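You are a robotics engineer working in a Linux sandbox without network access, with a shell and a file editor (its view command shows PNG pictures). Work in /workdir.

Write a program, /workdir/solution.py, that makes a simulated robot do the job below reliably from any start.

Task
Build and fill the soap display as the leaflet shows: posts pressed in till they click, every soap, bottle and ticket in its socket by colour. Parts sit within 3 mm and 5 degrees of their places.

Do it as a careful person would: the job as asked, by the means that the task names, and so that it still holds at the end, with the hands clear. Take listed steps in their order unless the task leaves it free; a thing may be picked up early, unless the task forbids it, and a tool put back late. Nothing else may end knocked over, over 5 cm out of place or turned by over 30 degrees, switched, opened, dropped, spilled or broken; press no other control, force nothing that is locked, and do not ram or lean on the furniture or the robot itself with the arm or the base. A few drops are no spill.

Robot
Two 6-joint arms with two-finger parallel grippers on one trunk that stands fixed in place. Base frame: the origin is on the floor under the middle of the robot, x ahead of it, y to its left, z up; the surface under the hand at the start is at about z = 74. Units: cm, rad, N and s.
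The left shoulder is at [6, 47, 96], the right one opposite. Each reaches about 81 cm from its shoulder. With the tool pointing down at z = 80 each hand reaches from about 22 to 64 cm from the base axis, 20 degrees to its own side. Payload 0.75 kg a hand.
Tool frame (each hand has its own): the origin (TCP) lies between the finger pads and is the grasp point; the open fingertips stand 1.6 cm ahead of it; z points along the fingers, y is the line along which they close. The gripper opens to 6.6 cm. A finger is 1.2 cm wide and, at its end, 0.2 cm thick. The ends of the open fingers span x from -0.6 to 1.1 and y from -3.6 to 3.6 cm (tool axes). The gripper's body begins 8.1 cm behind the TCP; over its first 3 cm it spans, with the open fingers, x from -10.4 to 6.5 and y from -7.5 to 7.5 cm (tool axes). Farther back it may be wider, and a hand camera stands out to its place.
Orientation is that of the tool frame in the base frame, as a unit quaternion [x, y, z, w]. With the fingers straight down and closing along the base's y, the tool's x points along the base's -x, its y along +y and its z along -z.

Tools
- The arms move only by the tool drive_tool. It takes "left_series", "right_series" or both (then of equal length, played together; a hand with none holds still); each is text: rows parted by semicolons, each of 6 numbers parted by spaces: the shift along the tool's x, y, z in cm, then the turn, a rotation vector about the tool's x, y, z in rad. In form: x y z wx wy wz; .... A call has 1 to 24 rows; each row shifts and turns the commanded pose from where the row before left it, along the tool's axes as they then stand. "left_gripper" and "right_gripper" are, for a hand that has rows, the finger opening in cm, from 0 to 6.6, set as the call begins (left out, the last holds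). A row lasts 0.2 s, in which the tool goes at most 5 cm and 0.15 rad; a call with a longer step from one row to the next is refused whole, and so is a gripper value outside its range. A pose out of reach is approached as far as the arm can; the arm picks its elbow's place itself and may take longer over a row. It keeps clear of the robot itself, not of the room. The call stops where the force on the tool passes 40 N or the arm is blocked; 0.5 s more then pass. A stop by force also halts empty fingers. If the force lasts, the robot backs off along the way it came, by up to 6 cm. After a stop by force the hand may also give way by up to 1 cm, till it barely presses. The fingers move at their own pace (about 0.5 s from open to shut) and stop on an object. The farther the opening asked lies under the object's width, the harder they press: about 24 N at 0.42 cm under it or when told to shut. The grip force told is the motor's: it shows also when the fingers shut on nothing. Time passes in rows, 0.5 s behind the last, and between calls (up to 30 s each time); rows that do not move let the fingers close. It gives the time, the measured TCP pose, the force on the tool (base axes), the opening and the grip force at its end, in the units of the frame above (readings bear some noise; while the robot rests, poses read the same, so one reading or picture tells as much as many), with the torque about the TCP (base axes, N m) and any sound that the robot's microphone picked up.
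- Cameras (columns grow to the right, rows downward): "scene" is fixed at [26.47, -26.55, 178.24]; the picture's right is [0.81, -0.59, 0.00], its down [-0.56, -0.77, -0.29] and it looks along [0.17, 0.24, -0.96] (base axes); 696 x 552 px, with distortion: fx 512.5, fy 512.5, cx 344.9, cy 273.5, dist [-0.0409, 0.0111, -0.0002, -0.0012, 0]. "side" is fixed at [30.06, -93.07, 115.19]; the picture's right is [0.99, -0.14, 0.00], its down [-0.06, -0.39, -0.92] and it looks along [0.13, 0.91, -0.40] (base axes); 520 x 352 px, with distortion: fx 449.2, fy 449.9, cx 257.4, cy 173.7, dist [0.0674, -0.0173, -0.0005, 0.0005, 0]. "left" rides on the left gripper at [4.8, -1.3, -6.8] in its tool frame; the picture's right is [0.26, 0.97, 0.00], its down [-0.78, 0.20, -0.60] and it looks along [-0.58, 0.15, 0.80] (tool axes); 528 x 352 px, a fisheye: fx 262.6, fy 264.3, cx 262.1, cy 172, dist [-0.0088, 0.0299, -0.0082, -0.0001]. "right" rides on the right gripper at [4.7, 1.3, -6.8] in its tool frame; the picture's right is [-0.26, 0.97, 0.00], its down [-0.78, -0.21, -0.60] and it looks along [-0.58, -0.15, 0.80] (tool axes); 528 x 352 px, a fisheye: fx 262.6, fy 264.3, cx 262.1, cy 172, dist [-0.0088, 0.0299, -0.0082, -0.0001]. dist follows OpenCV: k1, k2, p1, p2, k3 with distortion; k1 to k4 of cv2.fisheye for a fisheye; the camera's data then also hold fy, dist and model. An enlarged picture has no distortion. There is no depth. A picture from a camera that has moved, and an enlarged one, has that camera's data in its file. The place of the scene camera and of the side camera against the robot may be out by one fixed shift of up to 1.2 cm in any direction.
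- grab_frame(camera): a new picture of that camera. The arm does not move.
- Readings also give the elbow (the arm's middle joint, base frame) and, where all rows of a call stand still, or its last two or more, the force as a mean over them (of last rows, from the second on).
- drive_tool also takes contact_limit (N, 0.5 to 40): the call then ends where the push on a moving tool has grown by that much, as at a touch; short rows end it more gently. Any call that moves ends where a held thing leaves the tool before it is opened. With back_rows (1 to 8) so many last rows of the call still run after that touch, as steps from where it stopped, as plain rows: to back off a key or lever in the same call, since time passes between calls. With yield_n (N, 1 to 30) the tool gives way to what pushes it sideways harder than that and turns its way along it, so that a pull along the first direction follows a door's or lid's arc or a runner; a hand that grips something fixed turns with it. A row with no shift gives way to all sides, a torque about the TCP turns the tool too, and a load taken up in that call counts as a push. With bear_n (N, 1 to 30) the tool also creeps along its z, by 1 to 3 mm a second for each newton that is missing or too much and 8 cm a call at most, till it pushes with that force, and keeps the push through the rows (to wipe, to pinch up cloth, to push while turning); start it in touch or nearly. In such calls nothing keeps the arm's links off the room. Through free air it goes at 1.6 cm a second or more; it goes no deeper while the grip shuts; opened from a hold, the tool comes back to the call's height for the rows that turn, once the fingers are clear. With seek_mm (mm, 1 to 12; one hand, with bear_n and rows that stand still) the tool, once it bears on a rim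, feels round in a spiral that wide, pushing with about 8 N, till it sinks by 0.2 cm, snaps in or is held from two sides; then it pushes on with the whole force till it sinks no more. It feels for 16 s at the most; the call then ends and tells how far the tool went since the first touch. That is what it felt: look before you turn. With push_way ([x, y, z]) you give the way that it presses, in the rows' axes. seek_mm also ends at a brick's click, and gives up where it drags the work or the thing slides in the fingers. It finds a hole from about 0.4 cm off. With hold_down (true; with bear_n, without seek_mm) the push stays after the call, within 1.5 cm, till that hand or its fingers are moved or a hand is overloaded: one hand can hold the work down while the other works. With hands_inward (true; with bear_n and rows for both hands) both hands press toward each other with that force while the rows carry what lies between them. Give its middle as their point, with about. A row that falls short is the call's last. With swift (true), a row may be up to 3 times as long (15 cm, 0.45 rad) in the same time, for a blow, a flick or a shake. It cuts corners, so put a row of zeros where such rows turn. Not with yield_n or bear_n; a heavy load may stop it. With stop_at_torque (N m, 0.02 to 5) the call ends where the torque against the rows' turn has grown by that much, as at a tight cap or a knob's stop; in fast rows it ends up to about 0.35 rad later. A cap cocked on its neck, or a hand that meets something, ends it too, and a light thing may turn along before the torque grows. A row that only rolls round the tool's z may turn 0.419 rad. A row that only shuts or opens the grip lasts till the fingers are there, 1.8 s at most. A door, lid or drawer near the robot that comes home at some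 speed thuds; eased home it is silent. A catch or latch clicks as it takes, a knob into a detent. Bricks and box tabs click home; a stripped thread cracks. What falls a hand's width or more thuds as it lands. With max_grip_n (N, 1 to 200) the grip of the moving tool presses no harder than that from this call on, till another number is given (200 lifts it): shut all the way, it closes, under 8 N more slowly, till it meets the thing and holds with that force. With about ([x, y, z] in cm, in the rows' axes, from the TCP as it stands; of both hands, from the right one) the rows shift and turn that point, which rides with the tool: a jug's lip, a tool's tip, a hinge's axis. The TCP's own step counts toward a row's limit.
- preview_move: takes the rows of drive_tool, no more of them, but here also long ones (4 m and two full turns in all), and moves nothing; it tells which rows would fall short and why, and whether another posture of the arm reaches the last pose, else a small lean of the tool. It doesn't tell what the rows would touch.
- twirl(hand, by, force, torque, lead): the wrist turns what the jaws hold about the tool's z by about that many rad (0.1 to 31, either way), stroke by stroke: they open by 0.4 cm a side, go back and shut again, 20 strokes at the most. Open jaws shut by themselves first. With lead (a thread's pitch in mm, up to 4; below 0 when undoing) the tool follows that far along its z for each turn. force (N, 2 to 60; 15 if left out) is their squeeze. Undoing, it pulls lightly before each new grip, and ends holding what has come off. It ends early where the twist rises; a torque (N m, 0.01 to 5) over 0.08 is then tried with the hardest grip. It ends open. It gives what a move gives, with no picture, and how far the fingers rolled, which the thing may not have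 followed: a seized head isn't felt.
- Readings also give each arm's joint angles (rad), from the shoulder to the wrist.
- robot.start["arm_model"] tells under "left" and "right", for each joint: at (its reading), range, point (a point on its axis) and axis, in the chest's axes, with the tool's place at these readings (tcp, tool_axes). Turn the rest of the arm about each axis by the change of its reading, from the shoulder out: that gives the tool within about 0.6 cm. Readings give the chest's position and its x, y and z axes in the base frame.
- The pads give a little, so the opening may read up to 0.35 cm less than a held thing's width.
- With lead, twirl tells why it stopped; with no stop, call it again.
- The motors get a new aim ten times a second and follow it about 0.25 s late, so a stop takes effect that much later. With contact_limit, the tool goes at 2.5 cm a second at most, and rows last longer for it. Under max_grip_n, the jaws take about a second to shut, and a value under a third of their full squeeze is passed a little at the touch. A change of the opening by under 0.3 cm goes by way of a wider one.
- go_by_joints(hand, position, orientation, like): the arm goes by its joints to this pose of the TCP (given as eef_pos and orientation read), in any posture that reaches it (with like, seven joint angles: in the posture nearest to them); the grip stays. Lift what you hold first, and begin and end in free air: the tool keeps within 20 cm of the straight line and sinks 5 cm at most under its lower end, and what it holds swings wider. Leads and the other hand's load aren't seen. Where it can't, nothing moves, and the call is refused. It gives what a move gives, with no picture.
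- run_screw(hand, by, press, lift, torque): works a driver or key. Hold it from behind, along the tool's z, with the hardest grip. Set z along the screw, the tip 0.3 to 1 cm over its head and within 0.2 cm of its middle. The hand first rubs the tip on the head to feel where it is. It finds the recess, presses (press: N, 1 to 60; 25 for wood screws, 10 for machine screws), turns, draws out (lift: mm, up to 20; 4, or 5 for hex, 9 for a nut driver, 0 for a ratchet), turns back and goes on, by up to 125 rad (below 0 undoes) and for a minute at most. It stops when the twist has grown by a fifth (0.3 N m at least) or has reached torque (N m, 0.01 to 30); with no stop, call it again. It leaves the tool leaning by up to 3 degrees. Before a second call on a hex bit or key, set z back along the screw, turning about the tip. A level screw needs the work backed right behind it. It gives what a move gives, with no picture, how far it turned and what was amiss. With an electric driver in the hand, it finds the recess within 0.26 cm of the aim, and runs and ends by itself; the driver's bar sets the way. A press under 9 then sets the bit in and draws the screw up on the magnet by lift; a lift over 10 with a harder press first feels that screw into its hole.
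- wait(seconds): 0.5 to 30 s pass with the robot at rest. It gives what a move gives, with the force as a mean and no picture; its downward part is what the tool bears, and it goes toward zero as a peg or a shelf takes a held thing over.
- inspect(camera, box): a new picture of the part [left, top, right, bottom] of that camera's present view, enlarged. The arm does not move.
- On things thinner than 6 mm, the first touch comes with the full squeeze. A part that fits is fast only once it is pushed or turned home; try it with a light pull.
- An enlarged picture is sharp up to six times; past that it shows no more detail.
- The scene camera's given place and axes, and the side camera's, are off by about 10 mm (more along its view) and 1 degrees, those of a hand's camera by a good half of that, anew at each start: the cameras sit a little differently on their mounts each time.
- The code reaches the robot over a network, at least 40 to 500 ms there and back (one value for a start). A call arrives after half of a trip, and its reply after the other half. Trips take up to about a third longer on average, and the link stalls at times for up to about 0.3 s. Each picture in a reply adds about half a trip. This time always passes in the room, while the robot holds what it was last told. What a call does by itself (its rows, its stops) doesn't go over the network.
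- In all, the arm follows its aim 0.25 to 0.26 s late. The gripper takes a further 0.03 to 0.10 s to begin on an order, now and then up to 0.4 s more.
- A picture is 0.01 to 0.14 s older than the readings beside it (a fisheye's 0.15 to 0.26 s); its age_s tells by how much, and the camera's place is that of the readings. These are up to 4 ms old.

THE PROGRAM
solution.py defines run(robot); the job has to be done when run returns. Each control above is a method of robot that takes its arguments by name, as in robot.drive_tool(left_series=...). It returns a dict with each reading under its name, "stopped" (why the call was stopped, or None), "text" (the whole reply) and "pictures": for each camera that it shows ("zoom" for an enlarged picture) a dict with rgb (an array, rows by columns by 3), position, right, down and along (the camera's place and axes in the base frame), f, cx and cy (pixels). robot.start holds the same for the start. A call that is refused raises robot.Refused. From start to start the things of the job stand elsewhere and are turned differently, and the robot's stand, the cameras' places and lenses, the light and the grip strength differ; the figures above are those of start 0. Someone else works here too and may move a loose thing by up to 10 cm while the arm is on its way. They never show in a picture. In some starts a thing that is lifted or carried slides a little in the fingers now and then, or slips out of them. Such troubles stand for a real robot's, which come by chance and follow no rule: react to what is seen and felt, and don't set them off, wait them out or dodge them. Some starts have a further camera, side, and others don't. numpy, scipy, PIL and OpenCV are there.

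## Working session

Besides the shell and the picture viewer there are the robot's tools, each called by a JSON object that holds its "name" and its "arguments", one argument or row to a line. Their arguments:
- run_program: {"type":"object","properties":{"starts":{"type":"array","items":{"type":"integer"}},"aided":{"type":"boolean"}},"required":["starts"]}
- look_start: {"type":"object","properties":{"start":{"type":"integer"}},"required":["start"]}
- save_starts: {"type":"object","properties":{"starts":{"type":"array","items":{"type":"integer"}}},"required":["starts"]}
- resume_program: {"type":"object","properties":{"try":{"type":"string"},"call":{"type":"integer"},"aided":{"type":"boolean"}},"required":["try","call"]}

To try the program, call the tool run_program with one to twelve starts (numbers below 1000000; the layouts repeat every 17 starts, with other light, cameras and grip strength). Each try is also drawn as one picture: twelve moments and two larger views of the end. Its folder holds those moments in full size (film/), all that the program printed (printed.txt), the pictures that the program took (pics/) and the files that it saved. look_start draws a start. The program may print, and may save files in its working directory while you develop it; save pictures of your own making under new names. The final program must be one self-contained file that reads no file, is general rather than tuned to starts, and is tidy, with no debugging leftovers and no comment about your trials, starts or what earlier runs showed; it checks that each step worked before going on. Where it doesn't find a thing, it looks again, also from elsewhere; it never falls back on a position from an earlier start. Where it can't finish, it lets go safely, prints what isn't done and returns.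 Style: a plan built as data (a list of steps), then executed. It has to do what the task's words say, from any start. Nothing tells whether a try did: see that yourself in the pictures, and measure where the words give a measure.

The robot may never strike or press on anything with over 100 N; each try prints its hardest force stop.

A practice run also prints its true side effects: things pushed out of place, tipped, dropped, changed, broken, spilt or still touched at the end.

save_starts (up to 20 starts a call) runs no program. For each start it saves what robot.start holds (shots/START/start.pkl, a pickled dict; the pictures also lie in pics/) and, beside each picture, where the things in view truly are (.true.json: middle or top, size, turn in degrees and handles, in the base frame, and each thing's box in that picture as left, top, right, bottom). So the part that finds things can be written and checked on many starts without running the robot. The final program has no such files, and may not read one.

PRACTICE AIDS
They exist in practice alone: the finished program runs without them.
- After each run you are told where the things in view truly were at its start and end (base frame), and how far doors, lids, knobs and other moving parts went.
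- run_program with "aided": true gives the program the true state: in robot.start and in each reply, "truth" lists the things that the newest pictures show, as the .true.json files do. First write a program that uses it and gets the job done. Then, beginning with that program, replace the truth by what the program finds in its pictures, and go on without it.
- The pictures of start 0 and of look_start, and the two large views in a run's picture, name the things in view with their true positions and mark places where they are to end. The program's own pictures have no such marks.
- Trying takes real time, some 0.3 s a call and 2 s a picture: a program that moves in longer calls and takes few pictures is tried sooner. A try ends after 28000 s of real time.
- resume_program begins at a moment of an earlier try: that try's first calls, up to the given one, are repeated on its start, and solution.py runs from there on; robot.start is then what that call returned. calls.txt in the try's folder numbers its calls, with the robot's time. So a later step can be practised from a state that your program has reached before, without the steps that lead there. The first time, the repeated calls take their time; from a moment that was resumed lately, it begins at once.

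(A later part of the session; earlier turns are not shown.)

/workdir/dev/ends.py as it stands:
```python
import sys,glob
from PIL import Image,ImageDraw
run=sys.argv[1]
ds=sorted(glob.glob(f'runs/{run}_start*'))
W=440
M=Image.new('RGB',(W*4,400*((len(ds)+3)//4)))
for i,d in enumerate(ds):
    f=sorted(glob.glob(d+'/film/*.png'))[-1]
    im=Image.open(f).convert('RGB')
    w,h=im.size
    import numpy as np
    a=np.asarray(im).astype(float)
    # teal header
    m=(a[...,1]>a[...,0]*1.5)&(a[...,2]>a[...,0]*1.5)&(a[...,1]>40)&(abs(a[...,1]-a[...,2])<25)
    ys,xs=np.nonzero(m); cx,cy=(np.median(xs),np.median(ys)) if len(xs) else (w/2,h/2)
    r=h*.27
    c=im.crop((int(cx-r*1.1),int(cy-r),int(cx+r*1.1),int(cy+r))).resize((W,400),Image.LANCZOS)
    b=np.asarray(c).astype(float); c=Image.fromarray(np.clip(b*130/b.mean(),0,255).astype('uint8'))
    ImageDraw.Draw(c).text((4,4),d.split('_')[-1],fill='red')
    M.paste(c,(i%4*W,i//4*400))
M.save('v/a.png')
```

{"name": "run_program", "arguments": {
  "starts": [289,290,291,292,293,302,304,311,313,315,317,318]
}}

```text
start 289: the program ran to its end; ended at 1251 s after 1028 calls; force stops 0; side effects: none; picture: runs/031_start289/film.png
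truly, at the start (base frame, cm): display base middle [50.8, -6.7, 75.1], turned -87.0 degrees; shelf support middle [35.2, -40.3, 74.6], turned 117.0 degrees; shelf support middle [45.7, -45.1, 74.6], turned 84.0 degrees; bottle shelf middle [33.6, -6.9, 74.9], turned 97.0 degrees; header board middle [58.0, -38.0, 77.9], turned -90.0 degrees; pink soap box middle [43.2, 24.6, 77.3], turned -72.0 degrees; pink price ticket middle [36.7, 12.5, 76.1], turned -90.0 degrees; yellow soap box middle [33.3, 23.4, 77.3], turned 20.0 degrees; yellow price ticket middle [48.1, 12.5, 76.1], turned -90.0 degrees; green soap box middle [56.2, 20.0, 77.3], turned 130.0 degrees; green price ticket middle [40.5, 12.5, 76.1], turned -90.0 degrees; blue soap box middle [63.4, 5.3, 77.3], turned -116.0 degrees; blue price ticket middle [32.9, 12.5, 76.1], turned -90.0 degrees; purple soap box middle [49.8, 25.5, 77.3], turned 37.0 degrees; purple price ticket middle [44.3, 12.5, 76.1], turned -90.0 degrees; orange hand wash bottle middle [62.4, 27.2, 78.6], turned 4.0 degrees
truly, at the end (base frame, cm): display base middle [40.3, -8.5, 75.1], turned -119.0 degrees; shelf support middle [36.6, -20.4, 78.9], turned 61.0 degrees; shelf support middle [48.6, 1.0, 78.9], turned 61.0 degrees; bottle shelf middle [42.6, -9.7, 82.6], turned 61.0 degrees; header board middle [46.2, -11.6, 99.0], turned -119.0 degrees; pink soap box middle [43.3, 2.7, 78.3], turned -119.0 degrees; pink price ticket middle [40.0, 4.6, 76.7], turned -119.0 degrees; yellow soap box middle [40.6, -2.2, 78.3], turned 61.0 degrees; yellow price ticket middle [37.2, -0.3, 76.7], turned -119.0 degrees; green soap box middle [37.9, -7.0, 78.3], turned 61.0 degrees; green price ticket middle [34.5, -5.2, 76.7], turned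 -120.0 degrees; blue soap box middle [35.1, -12.0, 78.3], turned -120.0 degrees; blue price ticket middle [31.8, -10.1, 76.7], turned -119.0 degrees; purple soap box middle [32.3, -16.8, 78.3], turned 61.0 degrees; purple price ticket middle [29.0, -15.0, 76.7], turned -118.0 degrees; orange hand wash bottle middle [38.7, -16.7, 86.9], turned 48.0 degrees
The display is built and filled.

start 290: the program ran to its end; ended at 2077 s after 1330 calls; force stops 0; side effects: none; picture: runs/031_start290/film.png
truly, at the start (base frame, cm): display base middle [52.9, -9.6, 75.1], turned -96.0 degrees; shelf support middle [35.0, -42.9, 74.6], turned 92.0 degrees; shelf support middle [55.4, -46.2, 74.6], turned 75.0 degrees; bottle shelf middle [36.0, -10.3, 74.9], turned -87.0 degrees; header board middle [63.0, -38.0, 77.9], turned -90.0 degrees; pink soap box middle [59.7, 16.3, 77.3], turned 165.0 degrees; pink price ticket middle [41.7, 12.5, 76.1], turned -90.0 degrees; yellow soap box middle [31.8, 10.5, 77.3], turned -71.0 degrees; yellow price ticket middle [53.1, 12.5, 76.1], turned -90.0 degrees; green soap box middle [66.7, 24.6, 77.3], turned -49.0 degrees; green price ticket middle [45.5, 12.5, 76.1], turned -90.0 degrees; blue soap box middle [56.3, 23.0, 77.3], turned 98.0 degrees; blue price ticket middle [37.9, 12.5, 76.1], turned -90.0 degrees; purple soap box middle [66.3, 9.1, 77.3], turned -57.0 degrees; purple price ticket middle [49.3, 12.5, 76.1], turned -90.0 degrees; orange hand wash bottle middle [51.8, 34.0, 78.6], turned 101.0 degrees
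truly, at the end (base frame, cm): display base middle [43.9, -3.1, 75.1], turned -173.0 degrees; shelf support middle [32.0, -7.1, 78.9], turned 7.0 degrees; shelf support middle [56.5, -4.1, 78.9], turned 7.0 degrees; bottle shelf middle [44.3, -5.6, 82.6], turned -173.0 degrees; header board middle [44.6, -9.6, 99.0], turned -173.0 degrees; pink soap box middle [54.8, 1.2, 78.3], turned -173.0 degrees; pink price ticket middle [54.3, 4.9, 76.7], turned -173.0 degrees; yellow soap box middle [49.2, 0.5, 78.3], turned 7.0 degrees; yellow price ticket middle [48.7, 4.2, 76.7], turned -173.0 degrees; green soap box middle [43.6, -0.3, 78.3], turned -173.0 degrees; green price ticket middle [43.1, 3.5, 76.7], turned -173.0 degrees; blue soap box middle [38.0, -0.9, 78.3], turned 7.0 degrees; blue price ticket middle [37.6, 2.9, 76.7], turned -173.0 degrees; purple soap box middle [32.5, -1.6, 78.3], turned 7.0 degrees; purple price ticket middle [32.0, 2.2, 76.7], turned -173.0 degrees; orange hand wash bottle middle [52.4, -4.6, 86.9], turned 107.0 degrees
Taking stock, as the pink soap has slipped out of the fingers.
Backing off, as the right arm was stopped (stopped (left hand): the held thing left the tool; the commanded pose is now the measured one).
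The display is built and filled.

start 291: the program ran to its end; ended at 1687 s after 1202 calls; force stops 0; side effects: none; picture: runs/031_start291/film.png
truly, at the start (base frame, cm): display base middle [52.5, 3.3, 75.1], turned -95.0 degrees; shelf support middle [35.0, -33.0, 74.6], turned 78.0 degrees; shelf support middle [52.3, -31.2, 74.6], turned 99.0 degrees; bottle shelf middle [29.7, 2.6, 74.9], turned -88.0 degrees; header board middle [58.0, -28.0, 77.9], turned -90.0 degrees; pink soap box middle [59.3, 36.5, 77.3], turned -168.0 degrees; pink price ticket middle [36.7, 22.5, 76.1], turned -90.0 degrees; yellow soap box middle [39.9, 29.8, 77.3], turned -124.0 degrees; yellow price ticket middle [48.1, 22.5, 76.1], turned -90.0 degrees; green soap box middle [55.6, 26.8, 77.3], turned 162.0 degrees; green price ticket middle [40.5, 22.5, 76.1], turned -90.0 degrees; blue soap box middle [34.1, 32.8, 77.3], turned 68.0 degrees; blue price ticket middle [32.9, 22.5, 76.1], turned -90.0 degrees; purple soap box middle [41.4, 36.2, 77.3], turned 92.0 degrees; purple price ticket middle [44.3, 22.5, 76.1], turned -90.0 degrees; orange hand wash bottle middle [51.4, 34.2, 78.6], turned 170.0 degrees
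truly, at the end (base frame, cm): display base middle [34.0, 1.7, 75.1], turned -90.0 degrees; shelf support middle [36.6, 14.0, 78.9], turned 90.0 degrees; shelf support middle [36.8, -10.6, 78.9], turned 90.0 degrees; bottle shelf middle [36.7, 1.7, 82.6], turned -90.0 degrees; header board middle [40.6, 1.6, 99.0], turned -89.0 degrees; pink soap box middle [31.1, 12.9, 78.3], turned -90.0 degrees; pink price ticket middle [27.3, 12.8, 76.7], turned 90.0 degrees; yellow soap box middle [31.1, 7.3, 78.3], turned 90.0 degrees; yellow price ticket middle [27.3, 7.2, 76.7], turned -90.0 degrees; green soap box middle [31.1, 1.7, 78.3], turned -89.0 degrees; green price ticket middle [27.4, 1.6, 76.7], turned 90.0 degrees; blue soap box middle [31.2, -3.9, 78.3], turned -89.0 degrees; blue price ticket middle [27.4, -4.0, 76.7], turned 90.0 degrees; purple soap box middle [31.2, -9.5, 78.3], turned 91.0 degrees; purple price ticket middle [27.4, -9.6, 76.7], turned 90.0 degrees; orange hand wash bottle middle [36.9, -6.5, 86.9], turned -100.0 degrees
Taking stock, as the wood base is no longer where it was.
Taking stock, as the fingers do not get round the wood support.
Taking stock, as the blue soap has slipped out of the fingers.
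The display is built and filled.

start 292: the program ran to its end; ended at 1529 s after 1025 calls; force stops 0; side effects: none; picture: runs/031_start292/film.png
truly, at the start (base frame, cm): display base middle [53.5, -4.0, 75.1], turned -90.0 degrees; shelf support middle [35.6, -38.8, 74.6], turned 74.0 degrees; shelf support middle [50.3, -39.7, 74.6], turned 72.0 degrees; bottle shelf middle [34.3, -2.3, 74.9], turned -91.0 degrees; header board middle [58.0, -33.0, 77.9], turned -90.0 degrees; pink soap box middle [65.2, 35.3, 77.3], turned -60.0 degrees; pink price ticket middle [36.7, 17.5, 76.1], turned -90.0 degrees; yellow soap box middle [29.3, 36.1, 77.3], turned -7.0 degrees; yellow price ticket middle [48.1, 17.5, 76.1], turned -90.0 degrees; green soap box middle [58.1, 18.6, 77.3], turned -121.0 degrees; green price ticket middle [40.5, 17.5, 76.1], turned -90.0 degrees; blue soap box middle [41.2, 9.2, 77.3], turned 83.0 degrees; blue price ticket middle [32.9, 17.5, 76.1], turned -90.0 degrees; purple soap box middle [62.6, 29.4, 77.3], turned -22.0 degrees; purple price ticket middle [44.3, 17.5, 76.1], turned -90.0 degrees; orange hand wash bottle middle [42.5, 35.4, 78.6], turned 135.0 degrees
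truly, at the end (base frame, cm): display base middle [48.8, -3.3, 75.1], turned -113.0 degrees; shelf support middle [56.0, 7.0, 78.9], turned 67.0 degrees; shelf support middle [46.4, -15.7, 78.9], turned 67.0 degrees; bottle shelf middle [51.1, -4.3, 82.6], turned -113.0 degrees; header board middle [54.9, -5.9, 99.0], turned -113.0 degrees; pink soap box middle [50.5, 8.1, 78.3], turned -113.0 degrees; pink price ticket middle [47.0, 9.6, 76.7], turned 67.0 degrees; yellow soap box middle [48.3, 3.0, 78.3], turned 67.0 degrees; yellow price ticket middle [44.8, 4.4, 76.7], turned -113.0 degrees; green soap box middle [46.1, -2.1, 78.3], turned -113.0 degrees; green price ticket middle [42.7, -0.8, 76.7], turned 67.0 degrees; blue soap box middle [44.0, -7.4, 78.3], turned 67.0 degrees; blue price ticket middle [40.4, -5.9, 76.7], turned -113.0 degrees; purple soap box middle [41.8, -12.5, 78.3], turned -113.0 degrees; purple price ticket middle [38.3, -11.1, 76.7], turned -113.0 degrees; orange hand wash bottle middle [54.3, 3.0, 86.9], turned -118.0 degrees
The display is built and filled.

start 293: the program ran to its end; ended at 1433 s after 1126 calls; force stops 0; side effects: none; picture: runs/031_start293/film.png
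truly, at the start (base frame, cm): display base middle [48.4, -0.9, 75.1], turned -90.0 degrees; shelf support middle [32.6, -40.9, 74.6], turned 91.0 degrees; shelf support middle [43.7, -39.8, 74.6], turned 70.0 degrees; bottle shelf middle [34.4, -5.0, 74.9], turned -88.0 degrees; header board middle [58.0, -33.0, 77.9], turned -90.0 degrees; pink soap box middle [28.1, 13.7, 77.3], turned 106.0 degrees; pink price ticket middle [36.7, 17.5, 76.1], turned -90.0 degrees; yellow soap box middle [47.4, 28.5, 77.3], turned 17.0 degrees; yellow price ticket middle [48.1, 17.5, 76.1], turned -90.0 degrees; green soap box middle [64.9, 28.7, 77.3], turned 70.0 degrees; green price ticket middle [40.5, 17.5, 76.1], turned -90.0 degrees; blue soap box middle [65.1, 17.3, 77.3], turned -178.0 degrees; blue price ticket middle [32.9, 17.5, 76.1], turned -90.0 degrees; purple soap box middle [27.0, -0.6, 77.3], turned 17.0 degrees; purple price ticket middle [44.3, 17.5, 76.1], turned -90.0 degrees; orange hand wash bottle middle [55.6, 26.7, 78.6], turned -138.0 degrees
truly, at the end (base frame, cm): display base middle [44.9, -2.1, 75.1], turned -100.0 degrees; shelf support middle [49.6, 9.5, 78.9], turned -100.0 degrees; shelf support middle [45.3, -14.7, 78.9], turned 80.0 degrees; bottle shelf middle [47.4, -2.6, 82.6], turned -100.0 degrees; header board middle [51.4, -3.3, 99.0], turned -100.0 degrees; pink soap box middle [44.1, 9.4, 78.3], turned -100.0 degrees; pink price ticket middle [40.3, 10.0, 76.7], turned 80.0 degrees; yellow soap box middle [43.1, 3.9, 78.3], turned 80.0 degrees; yellow price ticket middle [39.3, 4.5, 76.7], turned -100.0 degrees; green soap box middle [42.1, -1.7, 78.3], turned 80.0 degrees; green price ticket middle [38.3, -1.0, 76.7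], turned -100.0 degrees; blue soap box middle [41.1, -7.2, 78.3], turned -100.0 degrees; blue price ticket middle [37.3, -6.5, 76.7], turned -100.0 degrees; purple soap box middle [40.1, -12.7, 78.3], turned -100.0 degrees; purple price ticket middle [36.4, -12.0, 76.7], turned -100.0 degrees; orange hand wash bottle middle [46.0, -10.6, 86.9], turned -58.0 degrees
Taking stock, as the white post is no longer where it was.
The display is built and filled.

start 302: the program ran to its end; ended at 1663 s after 1222 calls; force stops 0; side effects: none; picture: runs/031_start302/film.png
truly, at the start (base frame, cm): display base middle [54.8, 0.5, 75.1], turned 85.0 degrees; shelf support middle [38.5, -36.9, 74.6], turned 112.0 degrees; shelf support middle [51.9, -34.3, 74.6], turned 112.0 degrees; bottle shelf middle [36.7, 0.8, 74.9], turned 95.0 degrees; header board middle [63.0, -28.0, 77.9], turned -90.0 degrees; pink soap box middle [66.0, 21.0, 77.3], turned -34.0 degrees; pink price ticket middle [41.7, 22.5, 76.1], turned -90.0 degrees; yellow soap box middle [37.5, 32.9, 77.3], turned 5.0 degrees; yellow price ticket middle [53.1, 22.5, 76.1], turned -90.0 degrees; green soap box middle [62.9, 27.1, 77.3], turned -142.0 degrees; green price ticket middle [45.5, 22.5, 76.1], turned -90.0 degrees; blue soap box middle [45.5, 30.4, 77.3], turned -51.0 degrees; blue price ticket middle [37.9, 22.5, 76.1], turned -90.0 degrees; purple soap box middle [54.8, 27.3, 77.3], turned -1.0 degrees; purple price ticket middle [49.3, 22.5, 76.1], turned -90.0 degrees; orange hand wash bottle middle [61.8, 40.0, 78.6], turned 69.0 degrees
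truly, at the end (base frame, cm): display base middle [43.9, 5.1, 75.1], turned 177.0 degrees; shelf support middle [31.5, 3.0, 78.9], turned -3.0 degrees; shelf support middle [56.0, 1.8, 78.9], turned 177.0 degrees; bottle shelf middle [43.8, 2.4, 82.6], turned 177.0 degrees; header board middle [43.6, -1.5, 99.0], turned 177.0 degrees; pink soap box middle [55.3, 7.4, 78.3], turned -3.0 degrees; pink price ticket middle [55.4, 11.1, 76.7], turned 177.0 degrees; yellow soap box middle [49.7, 7.7, 78.3], turned -3.0 degrees; yellow price ticket middle [49.8, 11.5, 76.7], turned 177.0 degrees; green soap box middle [44.1, 7.9, 78.3], turned 177.0 degrees; green price ticket middle [44.3, 11.7, 76.7], turned 177.0 degrees; blue soap box middle [38.5, 8.2, 78.3], turned 177.0 degrees; blue price ticket middle [38.7, 12.0, 76.7], turned -3.0 degrees; purple soap box middle [32.9, 8.5, 78.3], turned -3.0 degrees; purple price ticket middle [33.1, 12.3, 76.7], turned 177.0 degrees; orange hand wash bottle middle [51.9, 1.9, 86.9], turned 46.0 degrees
The display is built and filled.

start 304: the program ran to its end; ended at 1588 s after 1140 calls; force stops 0; side effects: none; picture: runs/031_start304/film.png
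truly, at the start (base frame, cm): display base middle [56.5, -7.4, 75.1], turned -81.0 degrees; shelf support middle [37.8, -44.5, 74.6], turned 86.0 degrees; shelf support middle [51.6, -42.6, 74.6], turned 95.0 degrees; bottle shelf middle [37.6, -10.6, 74.9], turned -75.0 degrees; header board middle [63.0, -38.0, 77.9], turned -90.0 degrees; pink soap box middle [49.9, 24.9, 77.3], turned 72.0 degrees; pink price ticket middle [41.7, 12.5, 76.1], turned -90.0 degrees; yellow soap box middle [39.2, 24.1, 77.3], turned 88.0 degrees; yellow price ticket middle [53.1, 12.5, 76.1], turned -90.0 degrees; green soap box middle [68.1, 23.8, 77.3], turned -137.0 degrees; green price ticket middle [45.5, 12.5, 76.1], turned -90.0 degrees; blue soap box middle [63.6, 11.5, 77.3], turned 12.0 degrees; blue price ticket middle [37.9, 12.5, 76.1], turned -90.0 degrees; purple soap box middle [61.3, 18.8, 77.3], turned -144.0 degrees; purple price ticket middle [49.3, 12.5, 76.1], turned -90.0 degrees; orange hand wash bottle middle [55.7, 25.4, 78.6], turned 84.0 degrees
truly, at the end (base frame, cm): display base middle [44.3, -2.9, 75.1], turned -167.0 degrees; shelf support middle [56.8, -2.6, 78.9], turned 13.0 degrees; shelf support middle [32.8, -8.2, 78.9], turned 13.0 degrees; bottle shelf middle [44.8, -5.4, 82.6], turned -167.0 degrees; header board middle [45.7, -9.3, 99.0], turned -167.0 degrees; pink soap box middle [54.6, 2.4, 78.3], turned 13.0 degrees; pink price ticket middle [53.7, 6.1, 76.7], turned -167.0 degrees; yellow soap box middle [49.1, 1.2, 78.3], turned 13.0 degrees; yellow price ticket middle [48.3, 4.9, 76.7], turned -167.0 degrees; green soap box middle [43.7, -0.1, 78.3], turned -167.0 degrees; green price ticket middle [42.8, 3.6, 76.7],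 turned -167.0 degrees; blue soap box middle [38.1, -1.4, 78.3], turned 13.0 degrees; blue price ticket middle [37.3, 2.4, 76.7], turned -167.0 degrees; purple soap box middle [32.7, -2.6, 78.3], turned -167.0 degrees; purple price ticket middle [31.9, 1.2, 76.7], turned -167.0 degrees; orange hand wash bottle middle [36.9, -7.3, 86.9], turned 157.0 degrees
The display is built and filled.

start 311: the program ran to its end; ended at 1482 s after 1088 calls; force stops 0; side effects: none; picture: runs/031_start311/film.png
truly, at the start (base frame, cm): display base middle [49.5, -3.5, 75.1], turned -90.0 degrees; shelf support middle [31.7, -38.6, 74.6], turned 111.0 degrees; shelf support middle [46.1, -37.9, 74.6], turned 73.0 degrees; bottle shelf middle [30.9, -1.0, 74.9], turned -94.0 degrees; header board middle [58.0, -33.0, 77.9], turned -90.0 degrees; pink soap box middle [51.2, 26.1, 77.3], turned 115.0 degrees; pink price ticket middle [36.7, 17.5, 76.1], turned -90.0 degrees; yellow soap box middle [30.3, 28.7, 77.3], turned -8.0 degrees; yellow price ticket middle [48.1, 17.5, 76.1], turned -90.0 degrees; green soap box middle [65.3, 3.1, 77.3], turned -133.0 degrees; green price ticket middle [40.5, 17.5, 76.1], turned -90.0 degrees; blue soap box middle [67.0, 9.6, 77.3], turned -128.0 degrees; blue price ticket middle [32.9, 17.5, 76.1], turned -90.0 degrees; purple soap box middle [45.3, 27.9, 77.3], turned -69.0 degrees; purple price ticket middle [44.3, 17.5, 76.1], turned -90.0 degrees; orange hand wash bottle middle [55.9, 37.7, 78.6], turned -90.0 degrees
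truly, at the end (base frame, cm): display base middle [37.0, -4.2, 75.1], turned -106.0 degrees; shelf support middle [43.0, 6.8, 78.9], turned 74.0 degrees; shelf support middle [36.1, -16.7, 78.9], turned 74.0 degrees; bottle shelf middle [39.5, -4.9, 82.6], turned -106.0 degrees; header board middle [43.3, -6.1, 99.0], turned -106.0 degrees; pink soap box middle [37.4, 7.4, 78.3], turned 74.0 degrees; pink price ticket middle [33.7, 8.4, 76.7], turned -106.0 degrees; yellow soap box middle [35.8, 1.9, 78.3], turned -106.0 degrees; yellow price ticket middle [32.2, 3.0, 76.7], turned -106.0 degrees; green soap box middle [34.3, -3.3, 78.3], turned -106.0 degrees; green price ticket middle [30.6, -2.3, 76.7], turned -106.0 degrees; blue soap box middle [32.7, -8.7, 78.3], turned -106.0 degrees; blue price ticket middle [29.0, -7.7, 76.7], turned 73.0 degrees; purple soap box middle [31.1, -14.2, 78.3], turned -106.0 degrees; purple price ticket middle [27.4, -13.1, 76.7], turned -106.0 degrees; orange hand wash bottle middle [41.8, 2.8, 86.9], turned -36.0 degrees
Taking stock, as the wood support is no longer where it was.
The display is built and filled.

start 313: the program ran to its end; ended at 1775 s after 1059 calls; force stops 0; side effects: none; picture: runs/031_start313/film.png
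truly, at the start (base frame, cm): display base middle [46.6, 9.0, 75.1], turned -95.0 degrees; shelf support middle [32.9, -31.5, 74.6], turned 112.0 degrees; shelf support middle [42.6, -30.2, 74.6], turned 98.0 degrees; bottle shelf middle [28.0, 3.9, 74.9], turned -91.0 degrees; header board middle [58.0, -23.0, 77.9], turned -90.0 degrees; pink soap box middle [52.8, 42.2, 77.3], turned -20.0 degrees; pink price ticket middle [36.7, 27.5, 76.1], turned -90.0 degrees; yellow soap box middle [28.8, 47.8, 77.3], turned -19.0 degrees; yellow price ticket middle [48.1, 27.5, 76.1], turned -90.0 degrees; green soap box middle [32.9, 35.3, 77.3], turned 153.0 degrees; green price ticket middle [40.5, 27.5, 76.1], turned -90.0 degrees; blue soap box middle [65.7, 19.6, 77.3], turned -139.0 degrees; blue price ticket middle [32.9, 27.5, 76.1], turned -90.0 degrees; purple soap box middle [30.0, 21.9, 77.3], turned -60.0 degrees; purple price ticket middle [44.3, 27.5, 76.1], turned -90.0 degrees; orange hand wash bottle middle [44.2, 47.6, 78.6], turned 0.0 degrees
truly, at the end (base frame, cm): display base middle [42.1, 6.0, 75.1], turned -108.0 degrees; shelf support middle [40.8, -6.6, 78.9], turned 72.0 degrees; shelf support middle [48.5, 16.8, 78.9], turned 72.0 degrees; bottle shelf middle [44.6, 5.0, 82.6], turned -108.0 degrees; header board middle [48.4, 3.9, 99.0], turned -108.0 degrees; pink soap box middle [42.9, 17.5, 78.3], turned -108.0 degrees; pink price ticket middle [39.3, 18.7, 76.7], turned 72.0 degrees; yellow soap box middle [41.2, 12.1, 78.3], turned 72.0 degrees; yellow price ticket middle [37.5, 13.3, 76.7], turned -108.0 degrees; green soap box middle [39.4, 6.9, 78.3], turned -108.0 degrees; green price ticket middle [35.8, 8.0, 76.7], turned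 71.0 degrees; blue soap box middle [37.7, 1.6, 78.3], turned -108.0 degrees; blue price ticket middle [34.0, 2.8, 76.7], turned 72.0 degrees; purple soap box middle [35.9, -3.8, 78.3], turned 72.0 degrees; purple price ticket middle [32.3, -2.6, 76.7], turned 71.0 degrees; orange hand wash bottle middle [47.2, 12.6, 86.9], turned 92.0 degrees
The display is built and filled.

start 315: the program ran to its end; ended at 1991 s after 1131 calls; force stops 0; side effects: none; picture: runs/031_start315/film.png
truly, at the start (base frame, cm): display base middle [49.8, 3.4, 75.1], turned 98.0 degrees; shelf support middle [34.9, -37.8, 74.6], turned 76.0 degrees; shelf support middle [50.4, -34.8, 74.6], turned 117.0 degrees; bottle shelf middle [31.8, -0.5, 74.9], turned 77.0 degrees; header board middle [58.0, -28.0, 77.9], turned -90.0 degrees; pink soap box middle [56.5, 28.2, 77.3], turned 82.0 degrees; pink price ticket middle [36.7, 22.5, 76.1], turned -90.0 degrees; yellow soap box middle [29.7, 43.5, 77.3], turned -19.0 degrees; yellow price ticket middle [48.1, 22.5, 76.1], turned -90.0 degrees; green soap box middle [41.2, 31.9, 77.3], turned -130.0 degrees; green price ticket middle [40.5, 22.5, 76.1], turned -90.0 degrees; blue soap box middle [30.4, 29.2, 77.3], turned 166.0 degrees; blue price ticket middle [32.9, 22.5, 76.1], turned -90.0 degrees; purple soap box middle [49.8, 30.2, 77.3], turned -51.0 degrees; purple price ticket middle [44.3, 22.5, 76.1], turned -90.0 degrees; orange hand wash bottle middle [44.6, 39.7, 78.6], turned -80.0 degrees
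truly, at the end (base frame, cm): display base middle [40.6, 6.6, 75.1], turned 170.0 degrees; shelf support middle [28.0, 6.2, 78.9], turned -10.0 degrees; shelf support middle [52.2, 1.8, 78.9], turned 170.0 degrees; bottle shelf middle [40.1, 3.9, 82.6], turned 170.0 degrees; header board middle [39.3, 0.1, 99.0], turned 170.0 degrees; pink soap box middle [52.1, 7.4, 78.3], turned -11.0 degrees; pink price ticket middle [52.8, 11.1, 76.7], turned 170.0 degrees; yellow soap box middle [46.7, 8.4, 78.3], turned -10.0 degrees; yellow price ticket middle [47.3, 12.1, 76.7], turned 170.0 degrees; green soap box middle [41.1, 9.4, 78.3], turned -11.0 degrees; green price ticket middle [41.8, 13.1, 76.7], turned -10.0 degrees; blue soap box middle [35.6, 10.4, 78.3], turned 170.0 degrees; blue price ticket middle [36.3, 14.1, 76.7], turned -11.0 degrees; purple soap box middle [30.1, 11.4, 78.3], turned 170.0 degrees; purple price ticket middle [30.7, 15.2, 76.7], turned 170.0 degrees; orange hand wash bottle middle [48.1, 2.4, 86.9], turned -51.0 degrees
The display is built and filled.

start 317: the program ran to its end; ended at 1662 s after 1181 calls; force stops 0; side effects: none; picture: runs/031_start317/film.png
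truly, at the start (base frame, cm): display base middle [58.8, -3.6, 75.1], turned -90.0 degrees; shelf support middle [38.8, -40.1, 74.6], turned 91.0 degrees; shelf support middle [55.8, -39.9, 74.6], turned 56.0 degrees; bottle shelf middle [43.4, -2.9, 74.9], turned -80.0 degrees; header board middle [63.0, -33.0, 77.9], turned -90.0 degrees; pink soap box middle [33.8, 3.2, 77.3], turned -87.0 degrees; pink price ticket middle [41.7, 17.5, 76.1], turned -90.0 degrees; yellow soap box middle [54.9, 24.4, 77.3], turned 130.0 degrees; yellow price ticket middle [53.1, 17.5, 76.1], turned -90.0 degrees; green soap box middle [69.4, 17.1, 77.3], turned -91.0 degrees; green price ticket middle [45.5, 17.5, 76.1], turned -90.0 degrees; blue soap box middle [40.3, 28.6, 77.3], turned -126.0 degrees; blue price ticket middle [37.9, 17.5, 76.1], turned -90.0 degrees; purple soap box middle [47.9, 31.2, 77.3], turned -167.0 degrees; purple price ticket middle [49.3, 17.5, 76.1], turned -90.0 degrees; orange hand wash bottle middle [55.9, 31.2, 78.6], turned -116.0 degrees
truly, at the end (base frame, cm): display base middle [45.8, -1.5, 75.1], turned -170.0 degrees; shelf support middle [34.2, -6.3, 78.9], turned 10.0 degrees; shelf support middle [58.4, -1.8, 78.9], turned 10.0 degrees; bottle shelf middle [46.3, -4.1, 82.6], turned -170.0 degrees; header board middle [47.1, -8.0, 99.0], turned -170.0 degrees; pink soap box middle [56.3, 3.4, 78.3], turned -169.0 degrees; pink price ticket middle [55.6, 7.1, 76.7], turned -170.0 degrees; yellow soap box middle [50.8, 2.4, 78.3], turned 11.0 degrees; yellow price ticket middle [50.1, 6.1, 76.7], turned -170.0 degrees; green soap box middle [45.3, 1.3, 78.3], turned -170.0 degrees; green price ticket middle [44.6, 5.1, 76.7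], turned -170.0 degrees; blue soap box middle [39.8, 0.3, 78.3], turned -170.0 degrees; blue price ticket middle [39.1, 4.1, 76.7], turned 10.0 degrees; purple soap box middle [34.3, -0.7, 78.3], turned -170.0 degrees; purple price ticket middle [33.5, 3.1, 76.7], turned -170.0 degrees; orange hand wash bottle middle [38.3, -5.6, 86.9], turned -46.0 degrees
Taking stock, as the right arm finds no free way.
The display is built and filled.

start 318: the program ran to its end; ended at 4103 s after 3514 calls; force stops 0; side effects: none; picture: runs/031_start318/film.png
truly, at the start (base frame, cm): display base middle [47.4, 4.5, 75.1], turned 91.0 degrees; shelf support middle [34.7, -31.8, 74.6], turned 98.0 degrees; shelf support middle [42.4, -31.0, 74.6], turned 86.0 degrees; bottle shelf middle [31.2, 0.0, 74.9], turned -88.0 degrees; header board middle [58.0, -28.0, 77.9], turned -90.0 degrees; pink soap box middle [61.1, 4.9, 77.3], turned 150.0 degrees; pink price ticket middle [36.7, 22.5, 76.1], turned -90.0 degrees; yellow soap box middle [57.1, 27.8, 77.3], turned -138.0 degrees; yellow price ticket middle [48.1, 22.5, 76.1], turned -90.0 degrees; green soap box middle [60.6, 15.8, 77.3], turned -97.0 degrees; green price ticket middle [40.5, 22.5, 76.1], turned -90.0 degrees; blue soap box middle [35.4, 33.5, 77.3], turned 95.0 degrees; blue price ticket middle [32.9, 22.5, 76.1], turned -90.0 degrees; purple soap box middle [43.3, 33.3, 77.3], turned 36.0 degrees; purple price ticket middle [44.3, 22.5, 76.1], turned -90.0 degrees; orange hand wash bottle middle [46.9, 39.3, 78.6], turned 97.0 degrees
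truly, at the end (base frame, cm): display base middle [45.1, 1.0, 75.1], turned 92.0 degrees; shelf support middle [42.0, 13.2, 78.9], turned -87.0 degrees; shelf support middle [43.0, -11.4, 78.9], turned 92.0 degrees; bottle shelf middle [31.9, 3.3, 74.9], turned -90.0 degrees; header board middle [38.5, 0.5, 99.0], turned -88.0 degrees; pink soap box middle [48.5, -10.0, 78.3], turned -88.0 degrees; pink price ticket middle [52.3, -9.9, 76.7], turned 93.0 degrees; yellow soap box middle [48.3, -4.5, 78.3], turned -88.0 degrees; yellow price ticket middle [48.1, 22.5, 76.1], turned -90.0 degrees; green soap box middle [48.0, 1.1, 78.3], turned -87.0 degrees; green price ticket middle [40.5, 22.5, 76.1], turned -90.0 degrees; blue soap box middle [47.8, 6.6, 78.3], turned -88.0 degrees; blue price ticket middle [32.9, 22.5, 76.1], turned -90.0 degrees; purple soap box middle [47.5, 12.3, 78.3], turned 92.0 degrees; purple price ticket middle [51.3, 12.4, 76.7], turned 92.0 degrees; orange hand wash bottle middle [46.9, 39.3, 78.6], turned 97.0 degrees
Taking stock, as the wood support does not go home.
Taking stock, as the wood support does not go home.
Taking stock, as the wood support does not go home.
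Taking stock, as the wood support does not go home.
Taking stock, as the wood support does not go home.
Taking stock, as there is no way to bring the wood shelf to its seat.
Taking stock, as there is no way to bring the wood shelf to its seat.
Taking stock, as there is no way to bring the wood shelf to its seat.
Taking stock, as there is no way to bring the wood shelf to its seat.
Taking stock, as there is no way to bring the wood shelf to its seat.
Taking stock, as there is no way to bring the wood shelf to its seat.
Taking stock, as there is no way to bring the yellow ticket to its seat.
Taking stock, as there is no way to bring the yellow ticket to its seat.
Taking stock, as there is no way to bring the green ticket to its seat.
Taking stock, as there is no way to bring the green ticket to its seat.
Taking stock, as there is no way to bring the blue ticket to its seat.
Taking stock, as there is no way to bring the blue ticket to its seat.
Taking stock, as there is no way to bring the yellow ticket to its seat.
Taking stock, as there is no way to bring the yellow ticket to its seat.
Taking stock, as there is no way to bring the green ticket to its seat.
Taking stock, as there is no way to bring the green ticket to its seat.
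Taking stock, as there is no way to bring the blue ticket to its seat.
Taking stock, as there is no way to bring the blue ticket to its seat.
Taking stock, as there is no way to bring the yellow ticket to its seat.
Taking stock, as there is no way to bring the yellow ticket to its seat.
Taking stock, as there is no way to bring the green ticket to its seat.
Taking stock, as there is no way to bring the green ticket to its seat.
Taking stock, as there is no way to bring the blue ticket to its seat.
Taking stock, as there is no way to bring the blue ticket to its seat.
Not done: the wood shelf is not in its place.
Not done: the orange bottle is not in its place.
Not done: the white bottle is not in its place.
Not done: the white bottle is not in its place.
Not done: the orange bottle is not in its place.
Not done: the yellow ticket is not in its place.
Not done: the green ticket is not in its place.
Not done: the blue ticket is not in its place.
```

```bash
cd /workdir && cmp solution.py solution_031.py.bak && echo same && wc solution.py && ls runs | tail -15 && python3 dev/ends.py 031; ls v/a.png; cat runs/031_start318/printed.txt | tail -50
```

```text
same
  2371  14840 125171 solution.py
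030_start298
030_start300
030_start301
031_start289
031_start290
031_start291
031_start292
031_start293
031_start302
031_start304
031_start311
031_start313
031_start315
031_start317
031_start318
v/a.png
Taking stock, as the wood support does not go home.
Taking stock, as the wood support does not go home.
Taking stock, as the wood support does not go home.
Taking stock, as the wood support does not go home.
Taking stock, as the wood support does not go home.
Taking stock, as there is no way to bring the wood shelf to its seat.
Taking stock, as there is no way to bring the wood shelf to its seat.
Taking stock, as there is no way to bring the wood shelf to its seat.
Taking stock, as there is no way to bring the wood shelf to its seat.
Taking stock, as there is no way to bring the wood shelf to its seat.
Taking stock, as there is no way to bring the wood shelf to its seat.
Taking stock, as there is no way to bring the yellow ticket to its seat.
Taking stock, as there is no way to bring the yellow ticket to its seat.
Taking stock, as there is no way to bring the green ticket to its seat.
Taking stock, as there is no way to bring the green ticket to its seat.
Taking stock, as there is no way to bring the blue ticket to its seat.
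Taking stock, as there is no way to bring the blue ticket to its seat.
Taking stock, as there is no way to bring the yellow ticket to its seat.
Taking stock, as there is no way to bring the yellow ticket to its seat.
Taking stock, as there is no way to bring the green ticket to its seat.
Taking stock, as there is no way to bring the green ticket to its seat.
Taking stock, as there is no way to bring the blue ticket to its seat.
Taking stock, as there is no way to bring the blue ticket to its seat.
Taking stock, as there is no way to bring the yellow ticket to its seat.
Taking stock, as there is no way to bring the yellow ticket to its seat.
Taking stock, as there is no way to bring the green ticket to its seat.
Taking stock, as there is no way to bring the green ticket to its seat.
Taking stock, as there is no way to bring the blue ticket to its seat.
Taking stock, as there is no way to bring the blue ticket to its seat.
Not done: the wood shelf is not in its place.
Not done: the orange bottle is not in its place.
Not done: the white bottle is not in its place.
Not done: the white bottle is not in its place.
Not done: the orange bottle is not in its place.
Not done: the yellow ticket is not in its place.
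Not done: the green ticket is not in its place.
Not done: the blue ticket is not in its place.
```

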